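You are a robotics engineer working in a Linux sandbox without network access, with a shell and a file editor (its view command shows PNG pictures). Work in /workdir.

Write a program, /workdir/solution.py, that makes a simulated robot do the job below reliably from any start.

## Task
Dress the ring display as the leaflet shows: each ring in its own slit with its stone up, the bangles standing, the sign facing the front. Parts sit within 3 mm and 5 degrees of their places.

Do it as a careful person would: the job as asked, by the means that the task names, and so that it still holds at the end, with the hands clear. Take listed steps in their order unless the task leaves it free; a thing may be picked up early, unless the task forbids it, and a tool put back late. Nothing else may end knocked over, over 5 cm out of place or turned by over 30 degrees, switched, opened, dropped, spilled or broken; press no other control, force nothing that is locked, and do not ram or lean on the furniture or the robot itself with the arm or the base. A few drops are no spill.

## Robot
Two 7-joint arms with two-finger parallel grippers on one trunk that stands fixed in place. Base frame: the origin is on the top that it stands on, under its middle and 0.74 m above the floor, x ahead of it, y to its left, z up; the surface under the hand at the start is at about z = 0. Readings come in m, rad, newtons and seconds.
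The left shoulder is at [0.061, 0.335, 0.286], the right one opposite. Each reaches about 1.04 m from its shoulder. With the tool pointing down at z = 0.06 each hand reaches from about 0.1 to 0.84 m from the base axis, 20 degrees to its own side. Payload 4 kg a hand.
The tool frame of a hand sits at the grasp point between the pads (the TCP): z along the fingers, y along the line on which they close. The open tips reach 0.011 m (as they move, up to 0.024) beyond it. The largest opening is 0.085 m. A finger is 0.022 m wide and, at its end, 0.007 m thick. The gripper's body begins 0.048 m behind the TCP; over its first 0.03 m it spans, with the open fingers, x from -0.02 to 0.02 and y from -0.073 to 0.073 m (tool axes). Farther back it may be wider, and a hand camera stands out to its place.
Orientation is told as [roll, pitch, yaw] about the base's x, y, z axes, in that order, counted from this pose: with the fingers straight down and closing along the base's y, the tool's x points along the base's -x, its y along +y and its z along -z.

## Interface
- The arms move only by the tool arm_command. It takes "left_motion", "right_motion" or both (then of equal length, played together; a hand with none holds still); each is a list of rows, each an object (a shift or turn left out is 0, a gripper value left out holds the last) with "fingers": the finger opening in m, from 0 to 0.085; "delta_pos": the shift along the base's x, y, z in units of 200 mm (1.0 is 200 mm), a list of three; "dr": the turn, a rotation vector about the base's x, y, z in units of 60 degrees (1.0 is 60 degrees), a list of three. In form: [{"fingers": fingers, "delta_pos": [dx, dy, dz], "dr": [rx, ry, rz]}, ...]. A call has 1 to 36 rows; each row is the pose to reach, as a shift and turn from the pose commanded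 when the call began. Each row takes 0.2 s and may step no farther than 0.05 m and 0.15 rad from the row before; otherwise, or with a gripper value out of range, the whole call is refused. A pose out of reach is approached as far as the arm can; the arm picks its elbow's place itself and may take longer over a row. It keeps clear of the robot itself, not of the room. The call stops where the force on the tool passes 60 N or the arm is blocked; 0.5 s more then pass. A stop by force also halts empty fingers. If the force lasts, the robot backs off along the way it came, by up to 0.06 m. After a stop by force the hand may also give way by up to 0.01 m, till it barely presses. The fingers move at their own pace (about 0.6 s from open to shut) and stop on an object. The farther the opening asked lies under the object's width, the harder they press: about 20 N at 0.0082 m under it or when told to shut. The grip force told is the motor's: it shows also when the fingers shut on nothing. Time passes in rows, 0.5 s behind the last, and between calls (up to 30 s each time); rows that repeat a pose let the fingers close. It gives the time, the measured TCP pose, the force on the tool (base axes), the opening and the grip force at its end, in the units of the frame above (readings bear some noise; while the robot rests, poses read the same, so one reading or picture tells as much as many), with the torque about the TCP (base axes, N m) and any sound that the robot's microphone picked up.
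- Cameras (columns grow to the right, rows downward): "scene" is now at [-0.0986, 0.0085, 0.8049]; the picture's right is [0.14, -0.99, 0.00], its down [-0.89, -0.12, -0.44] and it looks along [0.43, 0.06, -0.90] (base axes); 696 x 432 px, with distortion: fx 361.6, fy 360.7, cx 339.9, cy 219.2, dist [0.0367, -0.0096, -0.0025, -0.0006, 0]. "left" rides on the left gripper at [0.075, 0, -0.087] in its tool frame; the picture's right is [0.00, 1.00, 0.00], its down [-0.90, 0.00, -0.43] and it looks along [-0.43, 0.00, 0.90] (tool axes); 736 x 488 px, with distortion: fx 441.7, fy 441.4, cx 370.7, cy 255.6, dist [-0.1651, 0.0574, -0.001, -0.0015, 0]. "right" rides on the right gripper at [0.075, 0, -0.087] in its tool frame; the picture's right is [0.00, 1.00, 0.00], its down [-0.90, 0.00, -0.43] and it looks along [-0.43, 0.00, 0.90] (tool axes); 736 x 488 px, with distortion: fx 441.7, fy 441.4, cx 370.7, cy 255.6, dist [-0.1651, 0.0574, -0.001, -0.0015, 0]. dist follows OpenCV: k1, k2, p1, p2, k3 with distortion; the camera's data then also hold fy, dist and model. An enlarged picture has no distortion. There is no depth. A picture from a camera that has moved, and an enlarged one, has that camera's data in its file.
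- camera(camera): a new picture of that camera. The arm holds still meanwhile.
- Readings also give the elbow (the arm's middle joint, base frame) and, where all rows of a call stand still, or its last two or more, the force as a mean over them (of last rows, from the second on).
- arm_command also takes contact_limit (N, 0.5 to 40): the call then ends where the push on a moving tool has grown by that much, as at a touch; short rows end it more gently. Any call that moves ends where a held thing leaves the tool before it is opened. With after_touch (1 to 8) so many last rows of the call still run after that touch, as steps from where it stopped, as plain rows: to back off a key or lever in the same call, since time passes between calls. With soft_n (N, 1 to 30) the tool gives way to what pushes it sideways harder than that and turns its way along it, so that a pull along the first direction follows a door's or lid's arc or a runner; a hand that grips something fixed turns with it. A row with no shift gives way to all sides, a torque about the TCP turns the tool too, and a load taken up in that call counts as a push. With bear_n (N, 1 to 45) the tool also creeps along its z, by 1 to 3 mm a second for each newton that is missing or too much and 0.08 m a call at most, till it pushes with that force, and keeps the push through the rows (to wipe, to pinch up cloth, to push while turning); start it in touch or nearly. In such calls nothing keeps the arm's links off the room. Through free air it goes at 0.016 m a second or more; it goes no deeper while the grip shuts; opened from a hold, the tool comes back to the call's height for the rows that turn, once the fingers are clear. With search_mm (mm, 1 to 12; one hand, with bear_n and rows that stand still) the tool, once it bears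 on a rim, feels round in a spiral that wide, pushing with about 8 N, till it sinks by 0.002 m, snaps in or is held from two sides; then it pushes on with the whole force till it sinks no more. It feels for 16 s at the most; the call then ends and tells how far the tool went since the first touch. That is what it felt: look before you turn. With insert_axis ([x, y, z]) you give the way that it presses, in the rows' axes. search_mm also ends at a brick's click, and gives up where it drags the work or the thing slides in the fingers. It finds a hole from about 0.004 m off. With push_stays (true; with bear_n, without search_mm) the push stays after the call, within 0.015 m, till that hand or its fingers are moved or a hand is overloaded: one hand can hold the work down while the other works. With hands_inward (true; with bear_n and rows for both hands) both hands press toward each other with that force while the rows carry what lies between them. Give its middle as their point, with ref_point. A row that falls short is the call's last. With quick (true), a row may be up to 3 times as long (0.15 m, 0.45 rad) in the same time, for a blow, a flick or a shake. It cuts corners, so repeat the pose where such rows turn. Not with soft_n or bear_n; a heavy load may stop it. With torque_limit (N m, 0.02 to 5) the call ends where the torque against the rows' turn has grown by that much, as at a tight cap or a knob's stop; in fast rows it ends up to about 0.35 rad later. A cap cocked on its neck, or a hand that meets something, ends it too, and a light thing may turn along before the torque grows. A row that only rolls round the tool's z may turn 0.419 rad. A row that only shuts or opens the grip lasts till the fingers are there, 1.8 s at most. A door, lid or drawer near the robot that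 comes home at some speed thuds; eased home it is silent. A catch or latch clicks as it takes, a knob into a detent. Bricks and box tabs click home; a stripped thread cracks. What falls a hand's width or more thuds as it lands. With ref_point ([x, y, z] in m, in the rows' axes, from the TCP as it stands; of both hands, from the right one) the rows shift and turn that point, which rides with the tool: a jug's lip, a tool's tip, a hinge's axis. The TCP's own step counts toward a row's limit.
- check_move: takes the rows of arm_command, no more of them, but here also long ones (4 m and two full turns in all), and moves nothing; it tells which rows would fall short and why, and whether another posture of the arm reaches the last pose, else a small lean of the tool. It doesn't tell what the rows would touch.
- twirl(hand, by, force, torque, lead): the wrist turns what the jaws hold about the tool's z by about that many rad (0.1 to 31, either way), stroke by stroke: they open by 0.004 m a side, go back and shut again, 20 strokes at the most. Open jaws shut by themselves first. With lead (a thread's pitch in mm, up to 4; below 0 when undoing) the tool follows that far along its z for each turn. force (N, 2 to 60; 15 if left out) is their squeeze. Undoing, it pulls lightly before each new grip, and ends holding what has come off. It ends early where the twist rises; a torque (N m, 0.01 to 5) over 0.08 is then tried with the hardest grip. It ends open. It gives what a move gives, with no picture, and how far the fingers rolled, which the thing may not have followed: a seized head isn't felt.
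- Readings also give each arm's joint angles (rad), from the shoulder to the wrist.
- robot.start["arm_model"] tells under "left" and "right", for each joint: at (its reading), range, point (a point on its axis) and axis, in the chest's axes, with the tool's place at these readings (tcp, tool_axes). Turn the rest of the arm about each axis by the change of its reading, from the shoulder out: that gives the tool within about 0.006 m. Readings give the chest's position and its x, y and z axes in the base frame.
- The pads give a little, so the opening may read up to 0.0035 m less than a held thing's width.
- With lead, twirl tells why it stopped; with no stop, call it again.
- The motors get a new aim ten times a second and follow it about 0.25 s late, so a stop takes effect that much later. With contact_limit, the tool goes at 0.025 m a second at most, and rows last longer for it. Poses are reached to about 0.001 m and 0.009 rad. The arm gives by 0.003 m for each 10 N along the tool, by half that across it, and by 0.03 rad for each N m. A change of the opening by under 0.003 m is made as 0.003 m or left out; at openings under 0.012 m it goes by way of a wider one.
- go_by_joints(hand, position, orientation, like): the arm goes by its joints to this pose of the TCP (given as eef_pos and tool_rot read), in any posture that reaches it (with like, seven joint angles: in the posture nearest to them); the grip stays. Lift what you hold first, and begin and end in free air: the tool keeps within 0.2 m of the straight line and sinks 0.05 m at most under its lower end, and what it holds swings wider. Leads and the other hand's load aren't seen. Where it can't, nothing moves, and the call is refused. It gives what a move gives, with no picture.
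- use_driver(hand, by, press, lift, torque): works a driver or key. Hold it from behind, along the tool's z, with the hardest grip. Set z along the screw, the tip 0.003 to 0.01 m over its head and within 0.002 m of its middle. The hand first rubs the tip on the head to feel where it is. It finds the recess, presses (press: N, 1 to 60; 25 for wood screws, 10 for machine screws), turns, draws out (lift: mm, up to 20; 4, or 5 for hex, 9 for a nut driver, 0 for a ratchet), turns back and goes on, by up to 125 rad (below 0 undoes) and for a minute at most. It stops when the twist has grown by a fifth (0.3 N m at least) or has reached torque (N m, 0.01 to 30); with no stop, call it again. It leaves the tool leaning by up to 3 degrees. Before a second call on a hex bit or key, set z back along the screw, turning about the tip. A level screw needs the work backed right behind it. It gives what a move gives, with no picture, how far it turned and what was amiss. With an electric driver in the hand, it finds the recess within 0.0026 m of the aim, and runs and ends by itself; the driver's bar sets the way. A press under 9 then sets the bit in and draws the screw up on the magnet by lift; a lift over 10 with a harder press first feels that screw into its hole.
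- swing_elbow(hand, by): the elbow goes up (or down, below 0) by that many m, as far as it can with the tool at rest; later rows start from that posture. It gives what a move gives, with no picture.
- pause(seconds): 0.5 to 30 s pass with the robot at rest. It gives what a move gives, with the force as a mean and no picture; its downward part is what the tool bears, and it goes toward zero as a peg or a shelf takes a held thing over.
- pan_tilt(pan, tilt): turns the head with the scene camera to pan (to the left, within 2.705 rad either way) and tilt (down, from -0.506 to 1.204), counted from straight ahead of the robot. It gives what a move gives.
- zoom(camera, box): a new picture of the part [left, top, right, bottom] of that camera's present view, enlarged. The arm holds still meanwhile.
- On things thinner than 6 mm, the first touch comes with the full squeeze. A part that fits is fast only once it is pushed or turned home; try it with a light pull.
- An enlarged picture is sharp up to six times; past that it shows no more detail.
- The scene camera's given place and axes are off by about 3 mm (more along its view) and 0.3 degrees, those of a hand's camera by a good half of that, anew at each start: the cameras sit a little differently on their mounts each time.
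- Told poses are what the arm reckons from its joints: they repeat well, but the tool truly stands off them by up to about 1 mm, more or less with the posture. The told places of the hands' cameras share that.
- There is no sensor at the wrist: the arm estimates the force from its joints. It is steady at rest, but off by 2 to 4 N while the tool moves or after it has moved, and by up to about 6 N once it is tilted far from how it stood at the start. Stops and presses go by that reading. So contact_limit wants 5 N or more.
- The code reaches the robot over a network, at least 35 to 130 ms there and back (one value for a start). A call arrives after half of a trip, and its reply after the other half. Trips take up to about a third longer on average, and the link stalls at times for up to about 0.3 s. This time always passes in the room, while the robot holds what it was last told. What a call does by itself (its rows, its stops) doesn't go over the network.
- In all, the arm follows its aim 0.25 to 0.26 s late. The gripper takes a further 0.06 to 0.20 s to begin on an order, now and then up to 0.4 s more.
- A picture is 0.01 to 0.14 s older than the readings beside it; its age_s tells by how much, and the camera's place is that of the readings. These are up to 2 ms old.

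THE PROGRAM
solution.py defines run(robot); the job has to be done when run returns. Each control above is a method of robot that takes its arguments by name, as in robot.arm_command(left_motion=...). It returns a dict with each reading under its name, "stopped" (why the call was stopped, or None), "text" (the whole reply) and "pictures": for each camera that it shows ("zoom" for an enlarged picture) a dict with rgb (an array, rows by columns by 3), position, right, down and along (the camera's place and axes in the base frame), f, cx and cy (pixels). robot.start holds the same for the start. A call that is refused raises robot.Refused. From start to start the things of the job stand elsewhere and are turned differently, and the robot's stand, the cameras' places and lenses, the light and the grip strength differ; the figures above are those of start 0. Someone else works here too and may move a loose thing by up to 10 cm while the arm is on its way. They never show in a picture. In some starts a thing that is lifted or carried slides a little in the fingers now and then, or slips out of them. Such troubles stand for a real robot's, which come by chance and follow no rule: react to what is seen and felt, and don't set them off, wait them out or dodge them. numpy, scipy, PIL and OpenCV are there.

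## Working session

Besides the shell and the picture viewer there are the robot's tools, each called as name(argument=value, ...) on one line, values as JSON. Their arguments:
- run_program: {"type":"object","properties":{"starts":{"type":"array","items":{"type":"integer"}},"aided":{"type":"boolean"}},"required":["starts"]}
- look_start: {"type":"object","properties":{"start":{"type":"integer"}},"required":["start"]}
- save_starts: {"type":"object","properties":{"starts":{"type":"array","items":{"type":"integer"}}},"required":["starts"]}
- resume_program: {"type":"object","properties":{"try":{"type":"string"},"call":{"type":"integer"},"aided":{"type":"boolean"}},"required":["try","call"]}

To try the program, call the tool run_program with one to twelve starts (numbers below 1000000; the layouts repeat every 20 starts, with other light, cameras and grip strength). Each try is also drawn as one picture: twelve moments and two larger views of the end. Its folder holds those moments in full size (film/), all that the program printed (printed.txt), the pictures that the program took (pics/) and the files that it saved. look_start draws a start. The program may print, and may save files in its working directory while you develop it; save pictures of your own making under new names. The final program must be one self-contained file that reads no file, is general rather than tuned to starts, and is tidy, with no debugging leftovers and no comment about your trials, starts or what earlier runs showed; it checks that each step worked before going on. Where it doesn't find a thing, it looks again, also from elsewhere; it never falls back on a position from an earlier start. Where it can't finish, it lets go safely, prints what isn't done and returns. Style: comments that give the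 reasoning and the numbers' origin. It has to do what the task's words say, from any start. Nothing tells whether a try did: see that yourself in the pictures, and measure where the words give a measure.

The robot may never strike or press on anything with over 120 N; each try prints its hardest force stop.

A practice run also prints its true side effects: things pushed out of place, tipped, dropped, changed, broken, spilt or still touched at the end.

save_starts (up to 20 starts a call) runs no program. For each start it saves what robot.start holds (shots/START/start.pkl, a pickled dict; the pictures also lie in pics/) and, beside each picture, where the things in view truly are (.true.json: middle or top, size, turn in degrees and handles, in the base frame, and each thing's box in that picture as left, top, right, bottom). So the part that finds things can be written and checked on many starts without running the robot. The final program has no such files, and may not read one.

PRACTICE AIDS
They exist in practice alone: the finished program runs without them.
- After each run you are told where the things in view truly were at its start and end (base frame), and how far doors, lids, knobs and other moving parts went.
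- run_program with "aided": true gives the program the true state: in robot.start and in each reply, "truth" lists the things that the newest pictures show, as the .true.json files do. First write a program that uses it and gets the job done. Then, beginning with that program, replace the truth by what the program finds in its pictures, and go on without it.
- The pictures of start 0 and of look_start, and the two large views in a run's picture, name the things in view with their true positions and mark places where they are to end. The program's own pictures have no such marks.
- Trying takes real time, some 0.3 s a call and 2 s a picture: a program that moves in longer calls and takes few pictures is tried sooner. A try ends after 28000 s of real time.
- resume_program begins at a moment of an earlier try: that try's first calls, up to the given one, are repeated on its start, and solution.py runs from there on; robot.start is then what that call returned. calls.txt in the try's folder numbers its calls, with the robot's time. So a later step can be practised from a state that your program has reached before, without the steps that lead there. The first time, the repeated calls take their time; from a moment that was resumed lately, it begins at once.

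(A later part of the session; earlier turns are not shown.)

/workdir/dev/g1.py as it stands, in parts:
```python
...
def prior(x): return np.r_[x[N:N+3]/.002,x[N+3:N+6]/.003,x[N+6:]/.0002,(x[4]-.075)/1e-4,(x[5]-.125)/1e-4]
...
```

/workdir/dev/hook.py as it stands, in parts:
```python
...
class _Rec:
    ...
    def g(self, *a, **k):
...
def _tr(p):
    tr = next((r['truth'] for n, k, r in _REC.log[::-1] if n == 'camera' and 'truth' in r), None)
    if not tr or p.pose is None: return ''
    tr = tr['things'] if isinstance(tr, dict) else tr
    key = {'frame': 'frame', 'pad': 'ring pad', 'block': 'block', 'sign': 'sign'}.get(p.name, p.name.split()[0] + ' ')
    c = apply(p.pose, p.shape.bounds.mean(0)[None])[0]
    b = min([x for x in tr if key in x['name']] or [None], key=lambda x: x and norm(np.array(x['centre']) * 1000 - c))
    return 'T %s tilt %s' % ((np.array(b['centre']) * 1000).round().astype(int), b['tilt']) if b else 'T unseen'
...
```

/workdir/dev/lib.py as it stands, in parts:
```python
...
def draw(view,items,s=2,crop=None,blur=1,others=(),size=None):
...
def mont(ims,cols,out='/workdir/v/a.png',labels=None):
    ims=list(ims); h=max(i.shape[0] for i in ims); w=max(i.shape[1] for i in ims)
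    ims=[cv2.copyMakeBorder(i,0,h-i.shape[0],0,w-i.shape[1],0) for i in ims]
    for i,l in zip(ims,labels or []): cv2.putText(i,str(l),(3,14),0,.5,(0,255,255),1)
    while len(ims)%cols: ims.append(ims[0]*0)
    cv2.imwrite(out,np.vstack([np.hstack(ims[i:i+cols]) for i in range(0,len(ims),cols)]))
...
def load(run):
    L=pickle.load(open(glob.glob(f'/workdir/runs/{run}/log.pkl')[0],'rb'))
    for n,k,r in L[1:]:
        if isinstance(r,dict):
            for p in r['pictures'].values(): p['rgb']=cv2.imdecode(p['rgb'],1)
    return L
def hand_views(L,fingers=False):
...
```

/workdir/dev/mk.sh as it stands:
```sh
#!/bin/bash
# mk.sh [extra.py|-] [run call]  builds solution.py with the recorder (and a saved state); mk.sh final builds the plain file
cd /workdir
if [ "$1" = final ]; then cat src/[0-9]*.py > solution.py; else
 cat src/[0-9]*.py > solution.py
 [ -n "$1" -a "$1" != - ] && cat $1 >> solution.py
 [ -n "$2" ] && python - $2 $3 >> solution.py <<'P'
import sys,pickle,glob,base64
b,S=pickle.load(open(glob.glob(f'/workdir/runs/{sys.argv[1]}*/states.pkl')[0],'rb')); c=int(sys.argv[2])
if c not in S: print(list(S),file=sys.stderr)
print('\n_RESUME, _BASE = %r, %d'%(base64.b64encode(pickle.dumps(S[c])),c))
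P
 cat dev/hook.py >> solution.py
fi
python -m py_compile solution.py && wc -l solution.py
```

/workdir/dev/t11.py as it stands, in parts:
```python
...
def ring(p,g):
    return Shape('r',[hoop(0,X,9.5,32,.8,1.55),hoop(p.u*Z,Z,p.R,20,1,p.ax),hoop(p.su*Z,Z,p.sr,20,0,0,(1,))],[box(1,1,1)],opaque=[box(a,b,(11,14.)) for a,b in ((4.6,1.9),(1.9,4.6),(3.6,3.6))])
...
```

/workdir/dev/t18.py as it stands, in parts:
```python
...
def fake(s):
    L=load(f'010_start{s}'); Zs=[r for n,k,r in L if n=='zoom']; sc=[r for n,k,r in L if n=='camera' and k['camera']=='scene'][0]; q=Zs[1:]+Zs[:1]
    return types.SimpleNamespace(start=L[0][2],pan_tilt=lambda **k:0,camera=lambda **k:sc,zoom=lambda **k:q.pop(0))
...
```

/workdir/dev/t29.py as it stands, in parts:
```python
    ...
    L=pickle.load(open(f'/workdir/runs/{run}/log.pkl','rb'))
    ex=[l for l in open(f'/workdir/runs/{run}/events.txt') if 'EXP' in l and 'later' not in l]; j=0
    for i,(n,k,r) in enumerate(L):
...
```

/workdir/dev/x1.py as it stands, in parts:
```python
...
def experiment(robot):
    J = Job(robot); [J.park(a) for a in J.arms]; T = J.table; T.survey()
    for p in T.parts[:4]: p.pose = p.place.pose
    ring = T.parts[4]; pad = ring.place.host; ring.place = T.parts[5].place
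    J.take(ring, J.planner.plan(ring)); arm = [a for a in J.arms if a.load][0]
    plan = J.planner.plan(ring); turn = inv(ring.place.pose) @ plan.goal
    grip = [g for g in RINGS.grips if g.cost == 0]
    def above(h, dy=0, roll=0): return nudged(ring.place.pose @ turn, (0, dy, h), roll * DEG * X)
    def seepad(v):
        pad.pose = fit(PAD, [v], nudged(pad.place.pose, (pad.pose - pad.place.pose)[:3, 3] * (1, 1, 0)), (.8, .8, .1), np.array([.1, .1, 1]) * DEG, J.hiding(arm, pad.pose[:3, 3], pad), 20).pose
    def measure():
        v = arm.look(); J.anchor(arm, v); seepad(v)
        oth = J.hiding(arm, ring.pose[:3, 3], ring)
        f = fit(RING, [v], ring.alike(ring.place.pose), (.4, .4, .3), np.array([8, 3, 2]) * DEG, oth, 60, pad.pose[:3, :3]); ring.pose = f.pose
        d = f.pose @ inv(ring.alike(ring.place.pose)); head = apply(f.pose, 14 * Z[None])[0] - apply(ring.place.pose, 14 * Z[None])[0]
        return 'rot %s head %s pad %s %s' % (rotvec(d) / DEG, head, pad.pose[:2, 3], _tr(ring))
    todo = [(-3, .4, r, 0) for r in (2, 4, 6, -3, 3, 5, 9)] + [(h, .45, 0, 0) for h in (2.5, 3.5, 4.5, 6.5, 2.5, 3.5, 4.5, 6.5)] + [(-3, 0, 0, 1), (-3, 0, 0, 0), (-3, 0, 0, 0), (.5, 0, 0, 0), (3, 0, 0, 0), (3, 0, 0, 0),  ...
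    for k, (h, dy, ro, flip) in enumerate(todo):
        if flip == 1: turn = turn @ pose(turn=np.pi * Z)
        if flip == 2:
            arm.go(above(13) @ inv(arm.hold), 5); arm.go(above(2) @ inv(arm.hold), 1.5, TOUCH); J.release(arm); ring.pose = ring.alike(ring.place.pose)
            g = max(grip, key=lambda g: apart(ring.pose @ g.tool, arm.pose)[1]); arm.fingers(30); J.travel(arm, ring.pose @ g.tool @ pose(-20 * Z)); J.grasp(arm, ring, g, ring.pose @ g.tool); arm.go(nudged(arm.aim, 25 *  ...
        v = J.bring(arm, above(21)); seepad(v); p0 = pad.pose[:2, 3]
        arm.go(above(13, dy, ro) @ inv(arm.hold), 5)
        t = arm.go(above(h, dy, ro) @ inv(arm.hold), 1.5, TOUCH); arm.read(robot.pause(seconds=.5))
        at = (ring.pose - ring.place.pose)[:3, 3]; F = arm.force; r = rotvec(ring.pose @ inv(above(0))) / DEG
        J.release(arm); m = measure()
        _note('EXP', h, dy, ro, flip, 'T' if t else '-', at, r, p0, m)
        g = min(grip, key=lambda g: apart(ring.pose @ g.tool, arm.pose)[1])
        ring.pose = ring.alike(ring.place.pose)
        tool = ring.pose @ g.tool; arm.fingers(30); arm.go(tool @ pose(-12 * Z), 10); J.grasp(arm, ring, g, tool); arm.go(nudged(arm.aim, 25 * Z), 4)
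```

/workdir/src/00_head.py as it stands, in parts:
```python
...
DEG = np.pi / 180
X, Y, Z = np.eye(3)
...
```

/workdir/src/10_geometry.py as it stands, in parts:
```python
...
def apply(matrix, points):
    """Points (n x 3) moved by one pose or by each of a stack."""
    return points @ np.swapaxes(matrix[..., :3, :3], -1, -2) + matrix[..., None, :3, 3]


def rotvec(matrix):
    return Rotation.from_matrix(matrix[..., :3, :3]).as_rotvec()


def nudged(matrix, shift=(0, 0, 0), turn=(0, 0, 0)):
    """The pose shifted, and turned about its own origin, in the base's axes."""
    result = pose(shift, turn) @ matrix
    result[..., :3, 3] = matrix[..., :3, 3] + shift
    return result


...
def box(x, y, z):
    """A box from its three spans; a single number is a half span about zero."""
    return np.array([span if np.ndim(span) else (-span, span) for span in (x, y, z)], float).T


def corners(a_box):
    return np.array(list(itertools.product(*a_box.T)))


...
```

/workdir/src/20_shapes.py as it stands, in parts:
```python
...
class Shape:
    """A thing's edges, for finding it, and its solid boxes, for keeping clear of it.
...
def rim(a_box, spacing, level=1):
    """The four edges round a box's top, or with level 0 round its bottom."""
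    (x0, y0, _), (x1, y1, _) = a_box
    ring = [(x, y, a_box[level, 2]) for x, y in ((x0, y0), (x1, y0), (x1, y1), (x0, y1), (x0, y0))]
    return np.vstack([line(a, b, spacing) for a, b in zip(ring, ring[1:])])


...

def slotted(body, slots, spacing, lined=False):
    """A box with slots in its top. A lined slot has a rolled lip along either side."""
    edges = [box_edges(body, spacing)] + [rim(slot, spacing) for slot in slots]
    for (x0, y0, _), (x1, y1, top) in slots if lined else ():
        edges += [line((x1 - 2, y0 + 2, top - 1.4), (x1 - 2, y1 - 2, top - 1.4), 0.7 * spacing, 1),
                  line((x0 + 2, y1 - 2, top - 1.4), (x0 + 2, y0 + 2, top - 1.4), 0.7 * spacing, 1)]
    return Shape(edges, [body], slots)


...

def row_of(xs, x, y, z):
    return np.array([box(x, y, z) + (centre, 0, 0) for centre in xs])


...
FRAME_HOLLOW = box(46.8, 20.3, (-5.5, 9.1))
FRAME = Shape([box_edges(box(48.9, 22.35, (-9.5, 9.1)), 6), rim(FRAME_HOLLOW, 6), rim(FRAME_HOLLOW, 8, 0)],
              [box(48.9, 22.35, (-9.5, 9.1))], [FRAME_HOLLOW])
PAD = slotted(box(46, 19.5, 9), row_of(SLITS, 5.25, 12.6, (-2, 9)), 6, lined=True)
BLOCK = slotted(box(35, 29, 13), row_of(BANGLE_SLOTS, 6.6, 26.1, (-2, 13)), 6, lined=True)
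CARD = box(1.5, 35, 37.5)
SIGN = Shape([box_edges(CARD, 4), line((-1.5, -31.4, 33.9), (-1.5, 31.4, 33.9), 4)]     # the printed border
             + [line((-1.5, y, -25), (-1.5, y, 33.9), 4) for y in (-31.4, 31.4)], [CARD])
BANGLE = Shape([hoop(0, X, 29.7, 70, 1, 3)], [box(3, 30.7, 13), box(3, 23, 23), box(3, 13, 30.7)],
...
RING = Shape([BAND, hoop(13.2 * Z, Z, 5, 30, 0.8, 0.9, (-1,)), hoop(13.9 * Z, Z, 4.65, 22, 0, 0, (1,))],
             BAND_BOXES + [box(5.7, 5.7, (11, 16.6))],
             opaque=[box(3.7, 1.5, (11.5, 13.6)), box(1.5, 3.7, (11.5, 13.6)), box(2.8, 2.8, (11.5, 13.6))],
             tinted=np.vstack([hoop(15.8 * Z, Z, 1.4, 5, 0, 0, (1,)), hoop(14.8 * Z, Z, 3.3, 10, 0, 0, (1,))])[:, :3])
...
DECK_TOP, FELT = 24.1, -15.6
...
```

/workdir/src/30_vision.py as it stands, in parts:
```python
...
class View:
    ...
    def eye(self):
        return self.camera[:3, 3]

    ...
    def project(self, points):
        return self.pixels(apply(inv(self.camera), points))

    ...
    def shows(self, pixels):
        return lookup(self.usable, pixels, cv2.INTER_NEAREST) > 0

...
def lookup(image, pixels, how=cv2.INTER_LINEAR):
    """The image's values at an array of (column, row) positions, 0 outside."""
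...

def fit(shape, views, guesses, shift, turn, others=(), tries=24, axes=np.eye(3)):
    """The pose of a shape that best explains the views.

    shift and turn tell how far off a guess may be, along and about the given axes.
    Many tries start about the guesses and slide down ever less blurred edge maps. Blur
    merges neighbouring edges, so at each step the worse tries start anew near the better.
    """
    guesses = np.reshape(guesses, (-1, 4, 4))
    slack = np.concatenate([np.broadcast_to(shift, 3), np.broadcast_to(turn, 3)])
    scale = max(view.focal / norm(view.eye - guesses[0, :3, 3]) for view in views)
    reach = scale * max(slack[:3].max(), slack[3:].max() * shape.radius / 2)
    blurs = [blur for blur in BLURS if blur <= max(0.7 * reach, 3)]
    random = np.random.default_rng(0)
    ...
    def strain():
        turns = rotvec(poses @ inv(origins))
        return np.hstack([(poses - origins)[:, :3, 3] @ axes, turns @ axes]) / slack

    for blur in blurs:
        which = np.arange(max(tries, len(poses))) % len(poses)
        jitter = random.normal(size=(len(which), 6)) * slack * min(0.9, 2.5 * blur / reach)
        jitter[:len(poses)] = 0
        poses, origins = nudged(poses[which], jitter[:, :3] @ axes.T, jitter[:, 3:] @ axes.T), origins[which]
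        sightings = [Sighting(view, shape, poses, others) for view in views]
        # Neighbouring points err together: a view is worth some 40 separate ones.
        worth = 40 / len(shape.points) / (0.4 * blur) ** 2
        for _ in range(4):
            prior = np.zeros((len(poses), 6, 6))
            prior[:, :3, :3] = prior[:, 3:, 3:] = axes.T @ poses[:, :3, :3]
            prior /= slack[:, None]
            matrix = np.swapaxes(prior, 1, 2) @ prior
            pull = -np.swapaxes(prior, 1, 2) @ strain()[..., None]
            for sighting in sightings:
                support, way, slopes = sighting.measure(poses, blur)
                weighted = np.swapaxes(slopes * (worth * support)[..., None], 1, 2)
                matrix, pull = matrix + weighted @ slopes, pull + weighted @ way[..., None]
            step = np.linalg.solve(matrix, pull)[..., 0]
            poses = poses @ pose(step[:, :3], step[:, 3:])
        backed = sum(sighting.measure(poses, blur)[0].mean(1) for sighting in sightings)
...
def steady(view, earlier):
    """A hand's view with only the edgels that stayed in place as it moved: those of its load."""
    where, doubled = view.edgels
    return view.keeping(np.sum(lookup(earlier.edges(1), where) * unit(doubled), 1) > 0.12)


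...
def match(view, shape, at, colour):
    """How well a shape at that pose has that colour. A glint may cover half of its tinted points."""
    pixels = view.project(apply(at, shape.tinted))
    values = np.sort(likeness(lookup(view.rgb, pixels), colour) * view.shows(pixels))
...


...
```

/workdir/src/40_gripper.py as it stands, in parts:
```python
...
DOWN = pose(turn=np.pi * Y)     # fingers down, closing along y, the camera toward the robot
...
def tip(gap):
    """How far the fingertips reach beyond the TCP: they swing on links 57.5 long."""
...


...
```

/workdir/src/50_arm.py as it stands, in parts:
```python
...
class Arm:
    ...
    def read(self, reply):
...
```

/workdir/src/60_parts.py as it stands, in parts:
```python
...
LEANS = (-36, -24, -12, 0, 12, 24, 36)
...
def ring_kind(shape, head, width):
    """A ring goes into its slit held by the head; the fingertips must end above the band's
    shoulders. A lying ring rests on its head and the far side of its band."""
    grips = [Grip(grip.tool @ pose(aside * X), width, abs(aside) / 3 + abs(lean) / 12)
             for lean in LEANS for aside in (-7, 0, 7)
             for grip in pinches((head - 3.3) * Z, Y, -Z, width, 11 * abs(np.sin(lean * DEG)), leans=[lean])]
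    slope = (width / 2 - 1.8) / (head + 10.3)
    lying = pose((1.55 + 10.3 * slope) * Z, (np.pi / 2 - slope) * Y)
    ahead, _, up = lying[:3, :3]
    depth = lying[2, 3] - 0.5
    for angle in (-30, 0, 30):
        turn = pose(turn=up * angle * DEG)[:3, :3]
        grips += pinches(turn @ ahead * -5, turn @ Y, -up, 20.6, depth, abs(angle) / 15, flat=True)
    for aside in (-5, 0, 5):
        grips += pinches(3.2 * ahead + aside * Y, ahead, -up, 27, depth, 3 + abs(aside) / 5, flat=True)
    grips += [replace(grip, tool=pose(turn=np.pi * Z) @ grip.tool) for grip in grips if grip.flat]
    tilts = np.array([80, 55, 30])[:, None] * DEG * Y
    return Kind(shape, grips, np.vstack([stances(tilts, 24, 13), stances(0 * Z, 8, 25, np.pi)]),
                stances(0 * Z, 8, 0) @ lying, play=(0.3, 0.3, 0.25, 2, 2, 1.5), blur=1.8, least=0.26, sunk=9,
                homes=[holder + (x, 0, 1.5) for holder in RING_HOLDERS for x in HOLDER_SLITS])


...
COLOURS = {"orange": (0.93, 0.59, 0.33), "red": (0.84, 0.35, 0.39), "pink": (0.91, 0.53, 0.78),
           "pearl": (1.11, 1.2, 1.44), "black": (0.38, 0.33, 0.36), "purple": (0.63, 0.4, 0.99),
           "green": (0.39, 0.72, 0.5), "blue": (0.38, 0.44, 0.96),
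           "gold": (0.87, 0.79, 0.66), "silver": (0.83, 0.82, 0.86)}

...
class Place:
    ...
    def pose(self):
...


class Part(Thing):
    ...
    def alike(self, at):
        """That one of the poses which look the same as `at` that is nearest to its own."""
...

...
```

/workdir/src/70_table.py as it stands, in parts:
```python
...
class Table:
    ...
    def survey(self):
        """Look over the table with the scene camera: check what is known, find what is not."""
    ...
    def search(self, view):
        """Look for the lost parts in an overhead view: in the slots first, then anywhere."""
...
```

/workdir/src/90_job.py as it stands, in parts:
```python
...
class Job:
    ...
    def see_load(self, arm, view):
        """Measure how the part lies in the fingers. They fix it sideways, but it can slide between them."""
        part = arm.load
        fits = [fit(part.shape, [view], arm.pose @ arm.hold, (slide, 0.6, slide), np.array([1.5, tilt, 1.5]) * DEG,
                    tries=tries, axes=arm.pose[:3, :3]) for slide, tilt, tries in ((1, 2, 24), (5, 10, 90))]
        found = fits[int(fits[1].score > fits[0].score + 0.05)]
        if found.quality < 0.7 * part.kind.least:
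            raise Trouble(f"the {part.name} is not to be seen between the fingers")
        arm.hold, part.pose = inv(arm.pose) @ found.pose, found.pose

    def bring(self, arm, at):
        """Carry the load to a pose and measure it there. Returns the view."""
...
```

```bash
cd /workdir && python - <<'E'
import re
def sub(f,a,b):
    s=open(f).read(); assert a in s,(f,a); open(f,'w').write(s.replace(a,b,1))
sub('src/30_vision.py',"def fit(shape, views, guesses, shift, turn, others=(), tries=24, axes=np.eye(3)):","def fit(shape, views, guesses, shift, turn, others=(), tries=24, axes=np.eye(3), pivot=np.zeros(3)):")
sub('src/30_vision.py',"    shift and turn tell how far off a guess may be, along and about the given axes.\n","    shift and turn tell how far off a guess may be at its pivot, along and about the axes.\n")
sub('src/30_vision.py',"        return np.hstack([(poses - origins)[:, :3, 3] @ axes, turns @ axes]) / slack","        return np.hstack([((poses - origins) @ (*pivot, 1))[:, :3] @ axes, turns @ axes]) / slack")
sub('src/30_vision.py',"        poses, origins = nudged(poses[which], jitter[:, :3] @ axes.T, jitter[:, 3:] @ axes.T), origins[which]\n",
"        poses = nudged(poses[which] @ pose(pivot), jitter[:, :3] @ axes.T, jitter[:, 3:] @ axes.T) @ pose(-pivot)\n        origins = origins[which]\n")
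sub('src/30_vision.py',"            prior /= slack[:, None]\n","            prior[:, :3, 3:] = prior[:, :3, :3] @ np.cross(np.eye(3), pivot).T\n            prior /= slack[:, None]\n")
sub('src/60_parts.py',"abs(aside) / 3 + abs(lean) / 12)\n             for lean in LEANS for aside in (-7, 0, 7)","abs(aside + 5) / 3 + abs(lean) / 12)\n             for lean in LEANS for aside in (-5, 0, 7)")
sub('src/90_job.py',"""        fits = [fit(part.shape, [view], arm.pose @ arm.hold, (slide, 0.6, slide), np.array([1.5, tilt, 1.5]) * DEG,
                    tries=tries, axes=arm.pose[:3, :3]) for slide, tilt, tries in ((1, 2, 24), (5, 10, 90))]""",
"""        pivot = apply(inv(arm.hold), (tip(arm.gap) - 3) * Z[None])[0]
        fits = [fit(part.shape, [view], arm.pose @ arm.hold, (slide, 0.3, slide), np.array([3, tilt, 2]) * DEG,
                    (), tries, arm.pose[:3, :3], pivot) for slide, tilt, tries in ((1, 2, 24), (5, 10, 90))]""")
s=open('dev/x1.py').read()
s=re.sub(r"todo = .*","todo = [(.8, dy, 0, 0) for dy in (0, 0, 0, .8, 0, 0, -.8, 0, 0, 1.2, 0, 0, -1.2, 0, 0, 0, 0, 0)]",s)
s=s.replace("if g.cost == 0]","if g.cost < .1]").replace("ring.pose = ring.alike(ring.place.pose)\n        tool = ring.pose @ g.tool;","tool = ring.alike(ring.place.pose) @ g.tool;")
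s=s.replace("v = J.bring(arm, above(21));","v = J.bring(arm, above(21)); ld = rotvec(ring.pose @ inv(above(0))) / DEG, rotvec(arm.pose @ DOWN) / DEG, (ring.pose - arm.pose)[:3, 3], _tr(ring)[-6:];").replace("at, r, p0, m)","*ld, at, m[:20], m[-8:])")
open('dev/x1.py','w').write(s)
E
python - <<'E'
import numpy as np
p=np.array([1.,2,3]); w=np.array([.3,-.2,.5]); print(np.cross(np.eye(3),p).T@w, np.cross(w,p))
E
cd /workdir; dev/mk.sh dev/x1.py
```

```text
[-1.6 -0.4  0.8] [-1.6 -0.4  0.8]
1752 solution.py
```

resume_program(try="runs/014_start0", call=121, aided=true)

```text
start 0: the program ran to its end; ended at 576 s after 378 calls; force stops 0; side effects: rd ring orange is still touched; picture: runs/021_start0/film.png
truly, at the start (base frame, m): empty ring frame middle [0.266, 0.194, 0.019], turned -92.0 degrees; slotted ring pad middle [0.413, 0.147, 0.017], turned -36.0 degrees; empty ring frame middle [0.19, 0.286, 0.019], turned -49.0 degrees; slotted ring pad middle [0.378, 0.318, 0.018], turned -4.0 degrees; white pearl cocktail ring middle [0.219, -0.25, 0.03], turned -90.0 degrees; pink cocktail ring middle [0.191, -0.185, 0.029], turned -90.0 degrees; red cocktail ring middle [0.275, -0.25, 0.029], turned -90.0 degrees; orange cocktail ring middle [0.247, -0.185, 0.029], turned -90.0 degrees; blue cocktail ring middle [0.191, -0.25, 0.029], turned -90.0 degrees; green cocktail ring middle [0.275, -0.185, 0.029], turned -90.0 degrees; purple cocktail ring middle [0.247, -0.25, 0.029], turned -90.0 degrees; black cocktail ring middle [0.219, -0.185, 0.029], turned -90.0 degrees; slotted bangle block middle [0.39, -0.321, 0.022], turned -134.0 degrees; round gold display bangle middle [0.369, -0.205, 0.045], turned -90.0 degrees; round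 silver display bangle middle [0.331, -0.205, 0.045], turned -90.0 degrees; new season sign middle [0.385, 0.04, 0.047], turned -90.0 degrees
truly, at the end (base frame, m): empty ring frame middle [0.254, 0.016, 0.03], turned -90.0 degrees; slotted ring pad middle [0.253, 0.083, 0.033], turned -90.0 degrees; empty ring frame middle [0.253, 0.083, 0.03], turned -90.0 degrees; slotted ring pad middle [0.254, 0.016, 0.033], turned -90.0 degrees; white pearl cocktail ring middle [0.219, -0.25, 0.03], turned -90.0 degrees; pink cocktail ring middle [0.191, -0.185, 0.029], turned -90.0 degrees; red cocktail ring middle [0.275, -0.25, 0.029], turned -90.0 degrees; orange cocktail ring middle [0.242, 0.083, 0.071], turned -91.0 degrees; blue cocktail ring middle [0.191, -0.25, 0.029], turned -90.0 degrees; green cocktail ring middle [0.275, -0.185, 0.029], turned -90.0 degrees; purple cocktail ring middle [0.247, -0.25, 0.029], turned -90.0 degrees; black cocktail ring middle [0.219, -0.185, 0.029], turned -90.0 degrees; slotted bangle block middle [0.39, -0.321, 0.022], turned -134.0 degrees; round gold display bangle middle [0.369, -0.205, 0.045], turned -90.0 degrees; round silver display bangle middle [0.331, -0.205, 0.045], turned -90.0 degrees; new season sign middle [0.386, 0.04, 0.047], turned -90.0 degrees
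```

```bash
cd /workdir; grep -e EXP -e TROUBLE runs/021_start0/events.txt | cut -c17-220 | tr -s ' '; grep load runs/021_start0/events.txt | cut -c13-100 | head -8
```

```text
0.8 0 0 0 - [ 1. -0.4 0. ] [ 0.4 0.3 179.8] [ 5.1 0.2 -33.7] tilt 1 [-0.2 -0.3 1.1] rot [-3.3 -1.1 0.5] ] tilt 3
0.8 0 0 0 - [0.1 0.4 0.1] [ 1.7 0.1 179.8] [ 4.4 -0.1 -34.4] tilt 1 [ 0.6 -0.2 0.7] rot [ 0.9 -0.9 -0. ] ] tilt 1
0.8 0 0 0 - [1. 0.5 0.6] [ 1.9 0.2 179.8] [ 4.5 0.2 -34. ] tilt 1 [ 0.4 -0.1 0.9] rot [-4.1 -1.1 0.1] ] tilt 4
0.8 0.8 0 0 - [0. 0.4 0.8] [ 1.4 0.2 179.8] [ 4.4 -0. -33.8] tilt 1 [0.5 0.8 0.8] rot [ 3.8 -0.6 0.3] ] tilt 4
0.8 0 0 0 - [ 1.7 -0. -0.7] [ 1.1 -0. 179.3] [ 4.7 0.4 -33.5] tilt 2 [0.2 0.1 1.3] rot [ 3.8 -0.3 0.2] ] tilt 4
0.8 0 0 0 - [ 1.2 0.1 -0.7] [ -0.8 -0. -180. ] [ 4.6 0.3 -33.5] tilt 2 [0.1 0.4 0.8] rot [ 3.6 -0.4 1.1] ] tilt 4
0.8 -0.8 0 0 - [ 1. 0.1 -0.4] [ 0.9 -0.3 179.9] [ 4.4 0.3 -34. ] tilt 2 [ 0.4 -1.1 1.4] rot [-4.7 -0.6 0.7] ] tilt 4
0.8 0 0 0 - [-0.6 0. 0.2] [ -0.8 -0. -180. ] [ 5. -0.2 -33.2] tilt 1 [0.4 0.1 1.1] rot [-3.9 -0.9 0.2] ] tilt 3
0.8 0 0 0 - [-1.2 0.2 0.3] [ -1.9 0.2 -180. ] [ 4.5 -0.3 -34.4] tilt 2 [ 0.3 -0.1 1.1] rot [-4.8 -0.6 -0.1] ] tilt 4
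0.8 1.2 0 0 - [-0.6 -0.2 0.8] [ 0.8 -0.2 180. ] [ 4.8 -0.1 -33.5] tilt 2 [0.3 1.4 1.3] rot [ 3.3 -0.4 -0.1] ] tilt 4
0.8 0 0 0 - [ 1.4 -0.1 -0.2] [ 1.1 -0. 179.7] [ 4.7 0.3 -33.6] tilt 1 [0.2 0.4 0.7] rot [-3.1 -0.7 0.2] ] tilt 3
0.8 0 0 0 - [-0.2 -0.1 -0.2] [ 0.8 -0.2 179.7] [ 4.3 -0.2 -33.8] tilt 1 [ 0.5 -0.2 0.7] rot [-2.9 -1. 0.5] ] tilt 3
0.8 -1.2 0 0 - [-0.1 0.5 0.9] [ -1.9 0.2 -179.8] [ 4.3 0. -34. ] tilt 1 [ 0.4 -1.4 1.3] rot [-22.2 -0.3 0 tilt 22
0.8 0 0 0 - [-5.9 -1.1 2.3] [ -0.4 -0.2 -180. ] [ 4.6 -1.5 -33.6] tilt 7 [ 0.3 -0.3 1.4] rot [-14.5 -1. 0 tilt 13
0.8 0 0 0 - [-1.3 1.6 0.8] [ 1.9 -0.1 179.6] [ 3.1 -0.3 -34. ] tilt 5 [ 0.1 -0.3 1.1] rot [-22.9 -2.2 0 tilt 21
0.8 0 0 0 - [-3.5 2.1 2.3] [ -4. -0.5 -179.9] [ 3.1 -0.8 -33.4] tilt 5 [-0.2 -0.1 0.8] rot [-4.4 -0.4 0.3] ] tilt 5
0.8 0 0 0 - [-0.2 -0.3 0.5] [ 1.1 -0.2 179.8] [ 4.9 -0.1 -33.4] tilt 1 [ 0.8 -0.4 0.9] rot [-4.1 -0.7 0. ] ] tilt 4
0.8 0 0 0 - [-0.3 0.2 0. ] [ 1.5 0.2 179.6] [ 4.4 -0.2 -34. ] tilt 1 [ 0. -0.1 0.6] rot [-4.4 -0.9 -0. ] ] tilt 4
  load d (0.5 0.3 0.5|1.1 -0.6 0.2) q0.38 c0.65 s0.05 / q0.39 c0.63 s0.06 off (0.5 0.3 2
  load d (0.1 -0.0 0.5|0.2 0.5 0.3) q0.40 c0.66 s0.06 / q0.41 c0.66 s0.07 off (0.1 -0.4 
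  load d (0.1 0.2 0.8|1.1 0.4 0.5) q0.36 c0.66 s0.04 / q0.37 c0.65 s0.04 off (0.4 -0.3 2
  load d (0.4 0.0 0.5|0.1 0.5 0.7) q0.35 c0.63 s0.03 / q0.37 c0.61 s0.04 off (0.4 0.1 21
  load d (0.3 0.5 0.8|1.7 0.1 -0.4) q0.37 c0.63 s0.04 / q0.38 c0.60 s0.05 off (0.7 0.5 2
  load d (0.5 0.3 0.7|1.2 -0.1 -0.9) q0.35 c0.62 s0.03 / q0.36 c0.62 s0.03 off (0.0 0.1 
  load d (0.6 0.2 0.5|0.8 0.1 -0.4) q0.35 c0.63 s0.03 / q0.36 c0.61 s0.04 off (0.7 0.3 2
  load d (0.4 -0.2 0.7|-0.5 0.1 0.2) q0.38 c0.62 s0.05 / q0.40 c0.61 s0.06 off (0.4 -0.1
```

```bash
cd /workdir/dev && cat > t30.py <<'E'
from lib import *
L=load('021_start0'); V=hand_views(L)
b,S=0,0
H=[(V[i-1],V[i]) for i in range(1,len(V)) if V[i].gap<14 and V[i-1].gap<14]
ims=[];lab=[]
for k in (0,4,8,13,14,15):
    e,v=H[k]; sv=steady(v,e); g=v.tool@pose((4.6,0,33.8))@DOWN@pose(turn=np.pi*Z)
    piv=13.3*Z
    f=fit(RING,[sv],g,(2,.3,1),np.array([6,4,2])*DEG,(),90,v.tool[:3,:3],piv)
    ims.append(draw(sv,[(RING,f.pose)],crop=22,size=440)); t=[x for x in v.truth if 'orange' in x['name']][0]
    lab.append('%d q%.2f %s T%d'%(k,f.quality,(rotvec(f.pose@inv(g))/DEG).round(1),t['tilt']))
mont(ims,3,labels=lab)
E
python t30.py
```

```text
(no output)
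```

View /workdir/v/a.png

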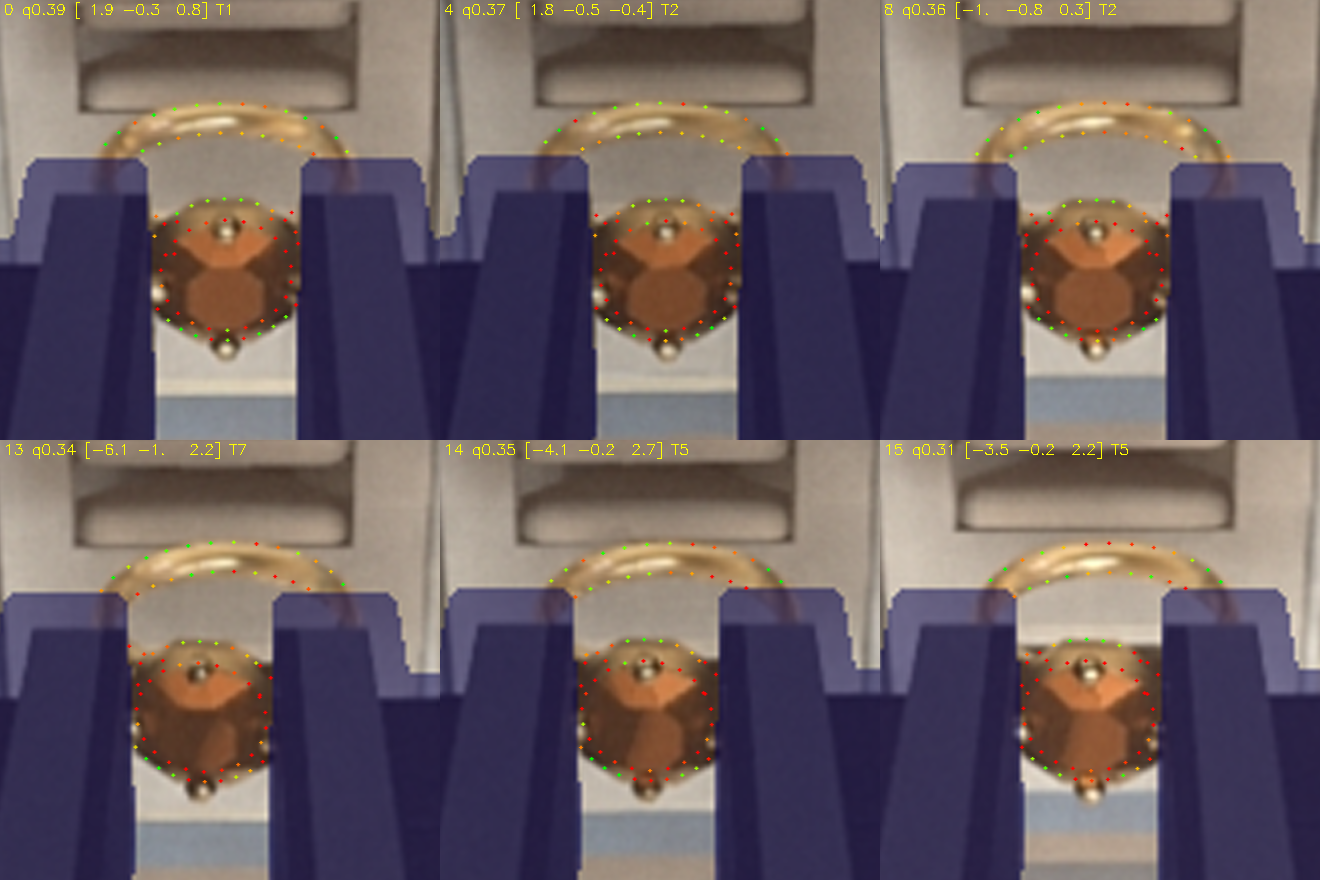

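```bash
cd /workdir && for d in runs/010*; do stat -c '%y %n' $d/solution.py $d/film.png $d/log.pkl | cut -c12-19,36-; done; nproc; free -m | head -2; df -h /workdir | tail -1; du -sh runs; cat runs/018_start0/events.txt | grep -A8 -m1 'not everything' | cut -c1-250; grep -n SURVEY runs/018_start0/events.txt | cut -c1-150 | head -4
```

```text
19:30:13 runs/010_start24/solution.py
00:00:00 runs/010_start24/film.png
19:31:36 runs/010_start24/log.pkl
19:30:19 runs/010_start25/solution.py
00:00:00 runs/010_start25/film.png
19:31:20 runs/010_start25/log.pkl
19:30:49 runs/010_start29/solution.py
00:00:00 runs/010_start29/film.png
19:33:51 runs/010_start29/log.pkl
19:30:20 runs/010_start31/solution.py
00:00:00 runs/010_start31/film.png
19:32:25 runs/010_start31/log.pkl
19:30:48 runs/010_start34/solution.py
00:00:00 runs/010_start34/film.png
19:32:10 runs/010_start34/log.pkl
19:30:16 runs/010_start38/solution.py
00:00:00 runs/010_start38/film.png
19:31:54 runs/010_start38/log.pkl
2
               total        used        free      shared  buff/cache   available
Mem:            3984         339        3570          13         298        3645
/dev/vda        252G  2.6G   79G   4% /
1.1G	runs
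 275  351.6 TROUBLE not everything is to be found
 287  357.5 SURVEY (272.4 1.0 24.1|0.0 0.0 -0.1) frame None; orange ring (251.2 -183.7 25.6|-0.3 0.3 0.2); red ring (278.7 -248.6 25.3|0.6 0.9 -0.6); pink ring (195.4 -183.8 25.8|-0.8 -0.4 0.5); pearl ring (223.0 -248.7 25.5|-0.4 0.3 0.2); black ring
 357  467.2 TROUBLE not everything is to be found
 369  473.3 SURVEY (272.4 1.0 24.1|0.0 0.0 -0.1) frame None; orange ring (251.2 -183.7 25.6|-0.3 0.3 0.2); red ring (278.7 -248.6 25.3|0.6 0.9 -0.6); pink ring (195.4 -183.8 25.8|-0.8 -0.4 0.5); pearl ring (223.0 -248.7 25.5|-0.4 0.3 0.2); black ring
 439  581.0 TROUBLE not everything is to be found
 451  586.8 SURVEY (272.4 1.0 24.1|0.0 0.0 -0.1) frame None; orange ring (251.2 -183.7 25.6|-0.3 0.3 0.2); red ring (278.7 -248.6 25.3|0.6 0.9 -0.6); pink ring (195.4 -183.8 25.8|-0.8 -0.4 0.5); pearl ring (223.0 -248.7 25.5|-0.4 0.3 0.2); black ring
 521  698.6 TROUBLE not everything is to be found
 533  705.3 SURVEY (272.4 1.0 24.1|0.0 0.0 -0.1) frame None; orange ring (251.2 -183.7 25.6|-0.3 0.3 0.2); red ring (278.7 -248.6 25.3|0.6 0.9 -0.6); pink ring (195.4 -183.8 25.8|-0.8 -0.4 0.5); pearl ring (223.0 -248.7 25.5|-0.4 0.3 0.2); black ring
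 603  818.1 TROUBLE not everything is to be found
1:  15   13.4 SURVEY (272.4 1.0 24.1|0.0 0.0 -0.1) frame (194.8 287.4 17.4|1.5 0.0 41.1); frame (270.4 194.6 18.0|0.6 0.0 177.6); pad (417.4 147.6 16.
56: 140  170.0 SURVEY (272.4 1.0 24.1|0.0 0.0 -0.1) frame None; orange ring (251.2 -183.7 25.6|-0.3 0.3 0.2); red ring (278.7 -248.6 25.3|0.6 0.9 -0.6
79: 205  244.7 SURVEY (272.4 1.0 24.1|0.0 0.0 -0.1) frame None; orange ring (251.2 -183.7 25.6|-0.3 0.3 0.2); red ring (278.7 -248.6 25.3|0.6 0.9 -0.6
81: 287  357.5 SURVEY (272.4 1.0 24.1|0.0 0.0 -0.1) frame None; orange ring (251.2 -183.7 25.6|-0.3 0.3 0.2); red ring (278.7 -248.6 25.3|0.6 0.9 -0.6
```

```bash
cd /workdir/dev && cat > t31.py <<'E'
from t18 import *
ims=[]
for s in (24,25,29,31,34,38):
    J=Job(fake(s)); T=J.table; keep=[]; f=T.search; T.search=lambda v:(keep.append(v),f(v)); T.survey(); v=keep[0]
    def col(p,pts): return np.median(lookup(v.rgb,v.project(apply(p.pose,np.array(pts,float)))),0)/T.white
    P=T.parts; g=lambda xs,ys,z:[(x,y,z) for x in xs for y in ys]
    print(s,T.white,'frame',[col(p,g((-20,0,20),(-8,0,8),-5.5)) for p in P[:2]],'pad',[col(p,g((-21,0,21,-41,41),(-10,0,10),9)) for p in P[2:4]],'block',col(P[12],g((-29,0,29),(-15,0,15),13)),'sign',col(P[15],[(-1.5,y,z) for y in (-25,0,25) for z in (-15,28)]),'felt',col(T.stand,g((-85,),(-100,0,100),FELT)))
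    ims.append(cv2.resize(v.rgb[130:620,200:1500,::-1],None,fx=.52,fy=.52,interpolation=cv2.INTER_AREA))
mont(ims,2)
E
python t31.py | sed 's/array//g'
```

```text
24 [200. 175. 138.] frame [([0.79, 0.83, 0.93]), ([0.79, 0.83, 0.93])] pad [([0.79, 0.8 , 0.88]), ([0.81, 0.82, 0.91])] block [0.98 0.9  1.02] sign [0.85 0.82 0.92] felt [0.56 0.62 0.77]
25 [184. 157. 121.] frame [([0.76, 0.81, 0.92]), ([0.7 , 0.74, 0.82])] pad [([0.78, 0.81, 0.9 ]), ([0.79, 0.82, 0.9 ])] block [0.96 0.89 1.  ] sign [0.85 0.83 0.94] felt [0.58 0.64 0.8 ]
29 [217. 196. 160.] frame [([0.79, 0.84, 0.95]), ([0.77, 0.82, 0.93])] pad [([0.79, 0.81, 0.89]), ([0.81, 0.83, 0.92])] block [1.   0.92 1.04] sign [0.85 0.83 0.94] felt [0.56 0.62 0.78]
31 [210. 190. 156.] frame [([0.8 , 0.84, 0.94]), ([0.75, 0.77, 0.85])] pad [([0.78, 0.78, 0.85]), ([0.72, 0.73, 0.78])] block [0.94 0.85 0.95] sign [0.84 0.81 0.91] felt [0.55 0.61 0.77]
34 [217. 189. 162.] frame [([0.78, 0.83, 0.93]), ([0.83, 0.88, 1.  ])] pad [([0.81, 0.83, 0.91]), ([0.76, 0.78, 0.84])] block [0.98 0.91 1.02] sign [0.85 0.82 0.93] felt [0.56 0.62 0.77]
38 [228. 199. 154.] frame [([0.79, 0.83, 0.94]), ([0.75, 0.78, 0.88])] pad [([0.79, 0.81, 0.88]), ([0.84, 0.85, 0.92])] block [0.97 0.9  1.01] sign [0.83 0.81 0.91] felt [0.56 0.62 0.77]
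```

View /workdir/v/a.png

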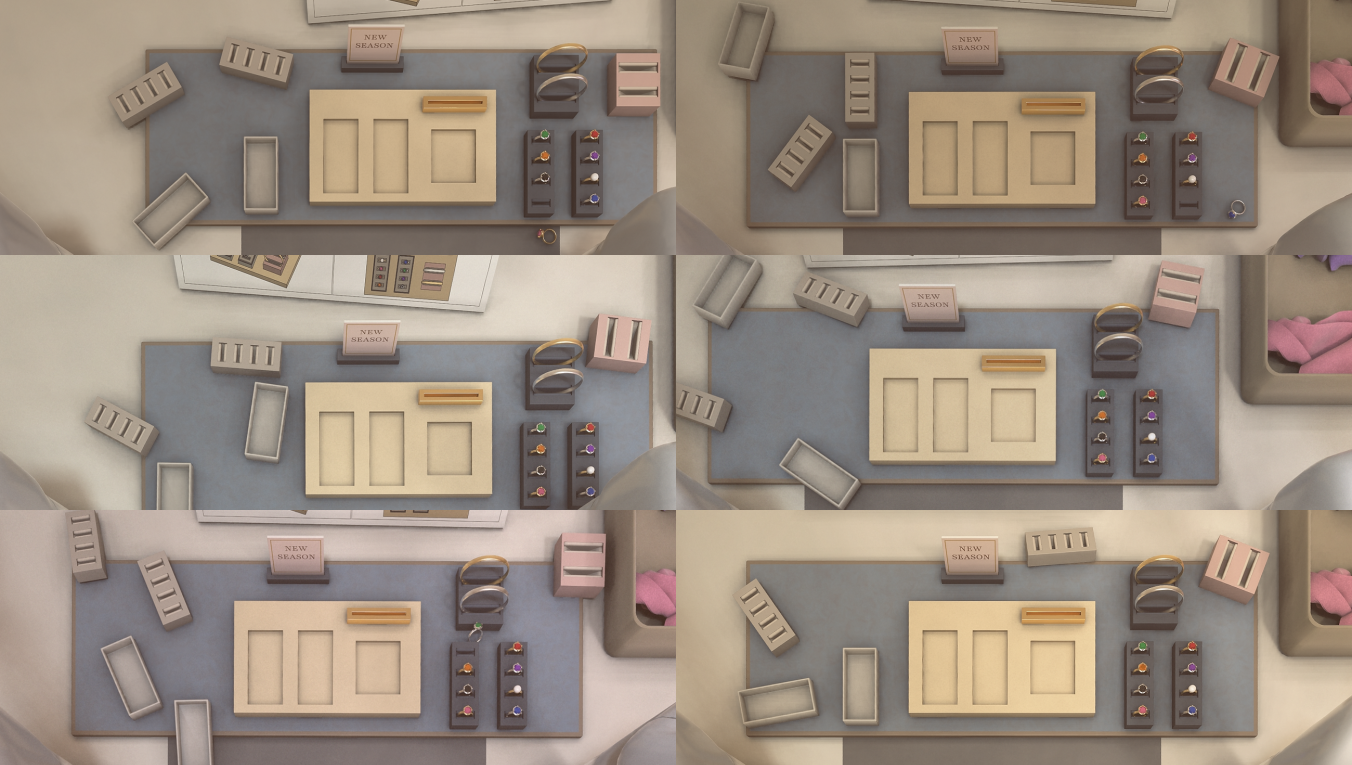

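```bash
cd /workdir && python - <<'E'
def sub(f,a,b):
    s=open(f).read(); assert a in s,(f,a); open(f,'w').write(s.replace(a,b,1))
f='src/20_shapes.py'
sub(f,"def slotted(body, slots, spacing, lined=False):","def slotted(body, slots, spacing, lined=False, tinted=()):")
sub(f,"    return Shape(edges, [body], slots)","    return Shape(edges, [body], slots, tinted=tinted)")
sub(f,"def row_of(","def grid(xs, ys, zs):\n    return np.array(list(itertools.product(xs, ys, zs)), float)\n\n\ndef row_of(")
sub(f,"              [box(48.9, 22.35, (-9.5, 9.1))], [FRAME_HOLLOW])","              [box(48.9, 22.35, (-9.5, 9.1))], [FRAME_HOLLOW], tinted=grid((-25, 0, 25), (-8, 0, 8), [-5.5]))")
sub(f,"(-2, 9)), 6, lined=True)","(-2, 9)), 6, True, grid((-41, 0, 41), (-14, 0, 14), [9]))")
sub(f,"(-2, 13)), 6, lined=True)","(-2, 13)), 6, True, grid((-29, 0, 29), (-18, 0, 18), [13]))")
sub(f,"for y in (-31.4, 31.4)], [CARD])","for y in (-31.4, 31.4)], [CARD],\n             tinted=grid([-1.5], (-25, 0, 25), (-18, 29)))")
sub('src/10_geometry.py',"    return np.array(list(itertools.product(*a_box.T)))","    return grid(*a_box.T)")
sub(f,"def grid(xs, ys, zs):\n    return np.array(list(itertools.product(xs, ys, zs)), float)\n\n\n","")
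sub('src/10_geometry.py',"def corners(","def grid(xs, ys, zs):\n    return np.array(list(itertools.product(xs, ys, zs)), float)\n\n\ndef corners(")
sub('src/60_parts.py','''"silver": (0.83, 0.82, 0.86)}''','''"silver": (0.83, 0.82, 0.86),\n           "frame": (0.78, 0.82, 0.92), "pad": (0.79, 0.81, 0.89), "block": (0.97, 0.9, 1.01), "sign": (0.9, 0.85, 0.96)}''')
E
cd dev; cat > t32.py <<'E'
from lib import *
T0=Table(None); names={p.name:p for p in T0.parts}
for run in sys.argv[1:]:
    L=load(run); V={v.i:v for v in hand_views(L)}; W={}
    ev=open(f'/workdir/runs/{run}/events.txt').read().split('\n'); import re
    num=lambda s:[float(x) for x in s.replace('|',' ').split()]
    P=lambda s:pose(num(s)[:3],Rotation.from_euler('xyz',num(s)[3:],True).as_rotvec())
    stand=P(re.search(r'SURVEY \((.*?)\)',ev[0])[1]); bias={}; out={}
    for l in ev:
        m=re.match(r' *(\d+) .*anchor (\w+) True.*bias \[(.*)\]',l)
        if m:
            bias[m[2]]=np.array(num(m[3])); v=V[int(m[1])]; px=v.project(apply(stand,rim(box(69,116,0),5)[:,:3])-bias[m[2]]); ok=v.shows(px)
            if ok.sum()>15: w=np.median(lookup(v.rgb,px[ok]),0); W.setdefault(m[2],[]).append(w)
        m=re.match(r' *(\d+) +\S+ +see ([a-z ]+) \((.*?)\) q(\S+)',l)
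        if m:
            v=V[int(m[1])]; p=names[m[2]]; at=nudged(P(m[3]),-bias[v.side]); w=W[v.side][0]
            o=max(match(v,p.shape,at,w*c) for k,c in list(COLOURS.items())[:8] if c!=p.colour) if 'ring' in p.name else 0
            out.setdefault(p.name,[]).append('%s/%.2f'%(m[4],match(v,p.shape,at,w*p.colour))+('/%.2f'%o if o else ''))
    for k,w in W.items(): w=np.array(w); print(k,w[0],np.percentile(w,[5,50,95],axis=0).round().tolist())
    for k,o in out.items(): print(k,' '.join(o[:7]))
E
python t32.py 014_start0
```

```text
right [209.  184.  149.5] [[156.0, 134.0, 112.0], [168.0, 144.0, 126.0], [200.0, 177.0, 144.0]]
left [193.  175.5 152. ] [[183.0, 166.0, 139.0], [198.0, 181.0, 154.0], [220.0, 201.0, 170.0]]
frame 0.54/0.90 0.52/0.77 0.52/0.79 0.61/0.86 0.59/0.81 0.48/0.89 0.43/0.15
pad 0.81/0.98 0.78/0.93 0.79/0.91 0.85/0.99 0.83/0.98 0.80/0.64 0.74/0.68
orange ring 0.39/0.71/0.00 0.37/0.69/0.03 0.42/0.75/0.02
red ring 0.47/0.82/0.02 0.40/0.73/0.01 0.36/0.71/0.04 0.39/0.74/0.03 0.39/0.43/0.04 0.27/0.77/0.04 0.33/0.82/0.02
pink ring 0.36/0.76/0.02 0.36/0.81/0.05 0.28/0.89/0.02
pearl ring 0.56/0.89/0.01 0.53/0.48/0.02 0.42/0.54/0.02 0.52/0.64/0.01
black ring 0.46/0.88/0.01 0.43/0.95/0.01 0.44/0.93/0.01 0.44/0.94/0.00
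purple ring 0.42/0.79/0.03 0.41/0.80/0.04 0.37/0.68/0.05 0.43/0.56/0.06 0.45/0.42/0.08 0.33/0.66/0.15 0.34/0.56/0.05
green ring 0.45/0.83/0.00 0.39/0.81/0.01 0.52/0.63/0.02 0.32/0.96/0.02
blue ring 0.41/0.93/0.02 0.38/0.81/0.03 0.28/0.85/0.05
block 0.74/0.82 0.74/0.83
```

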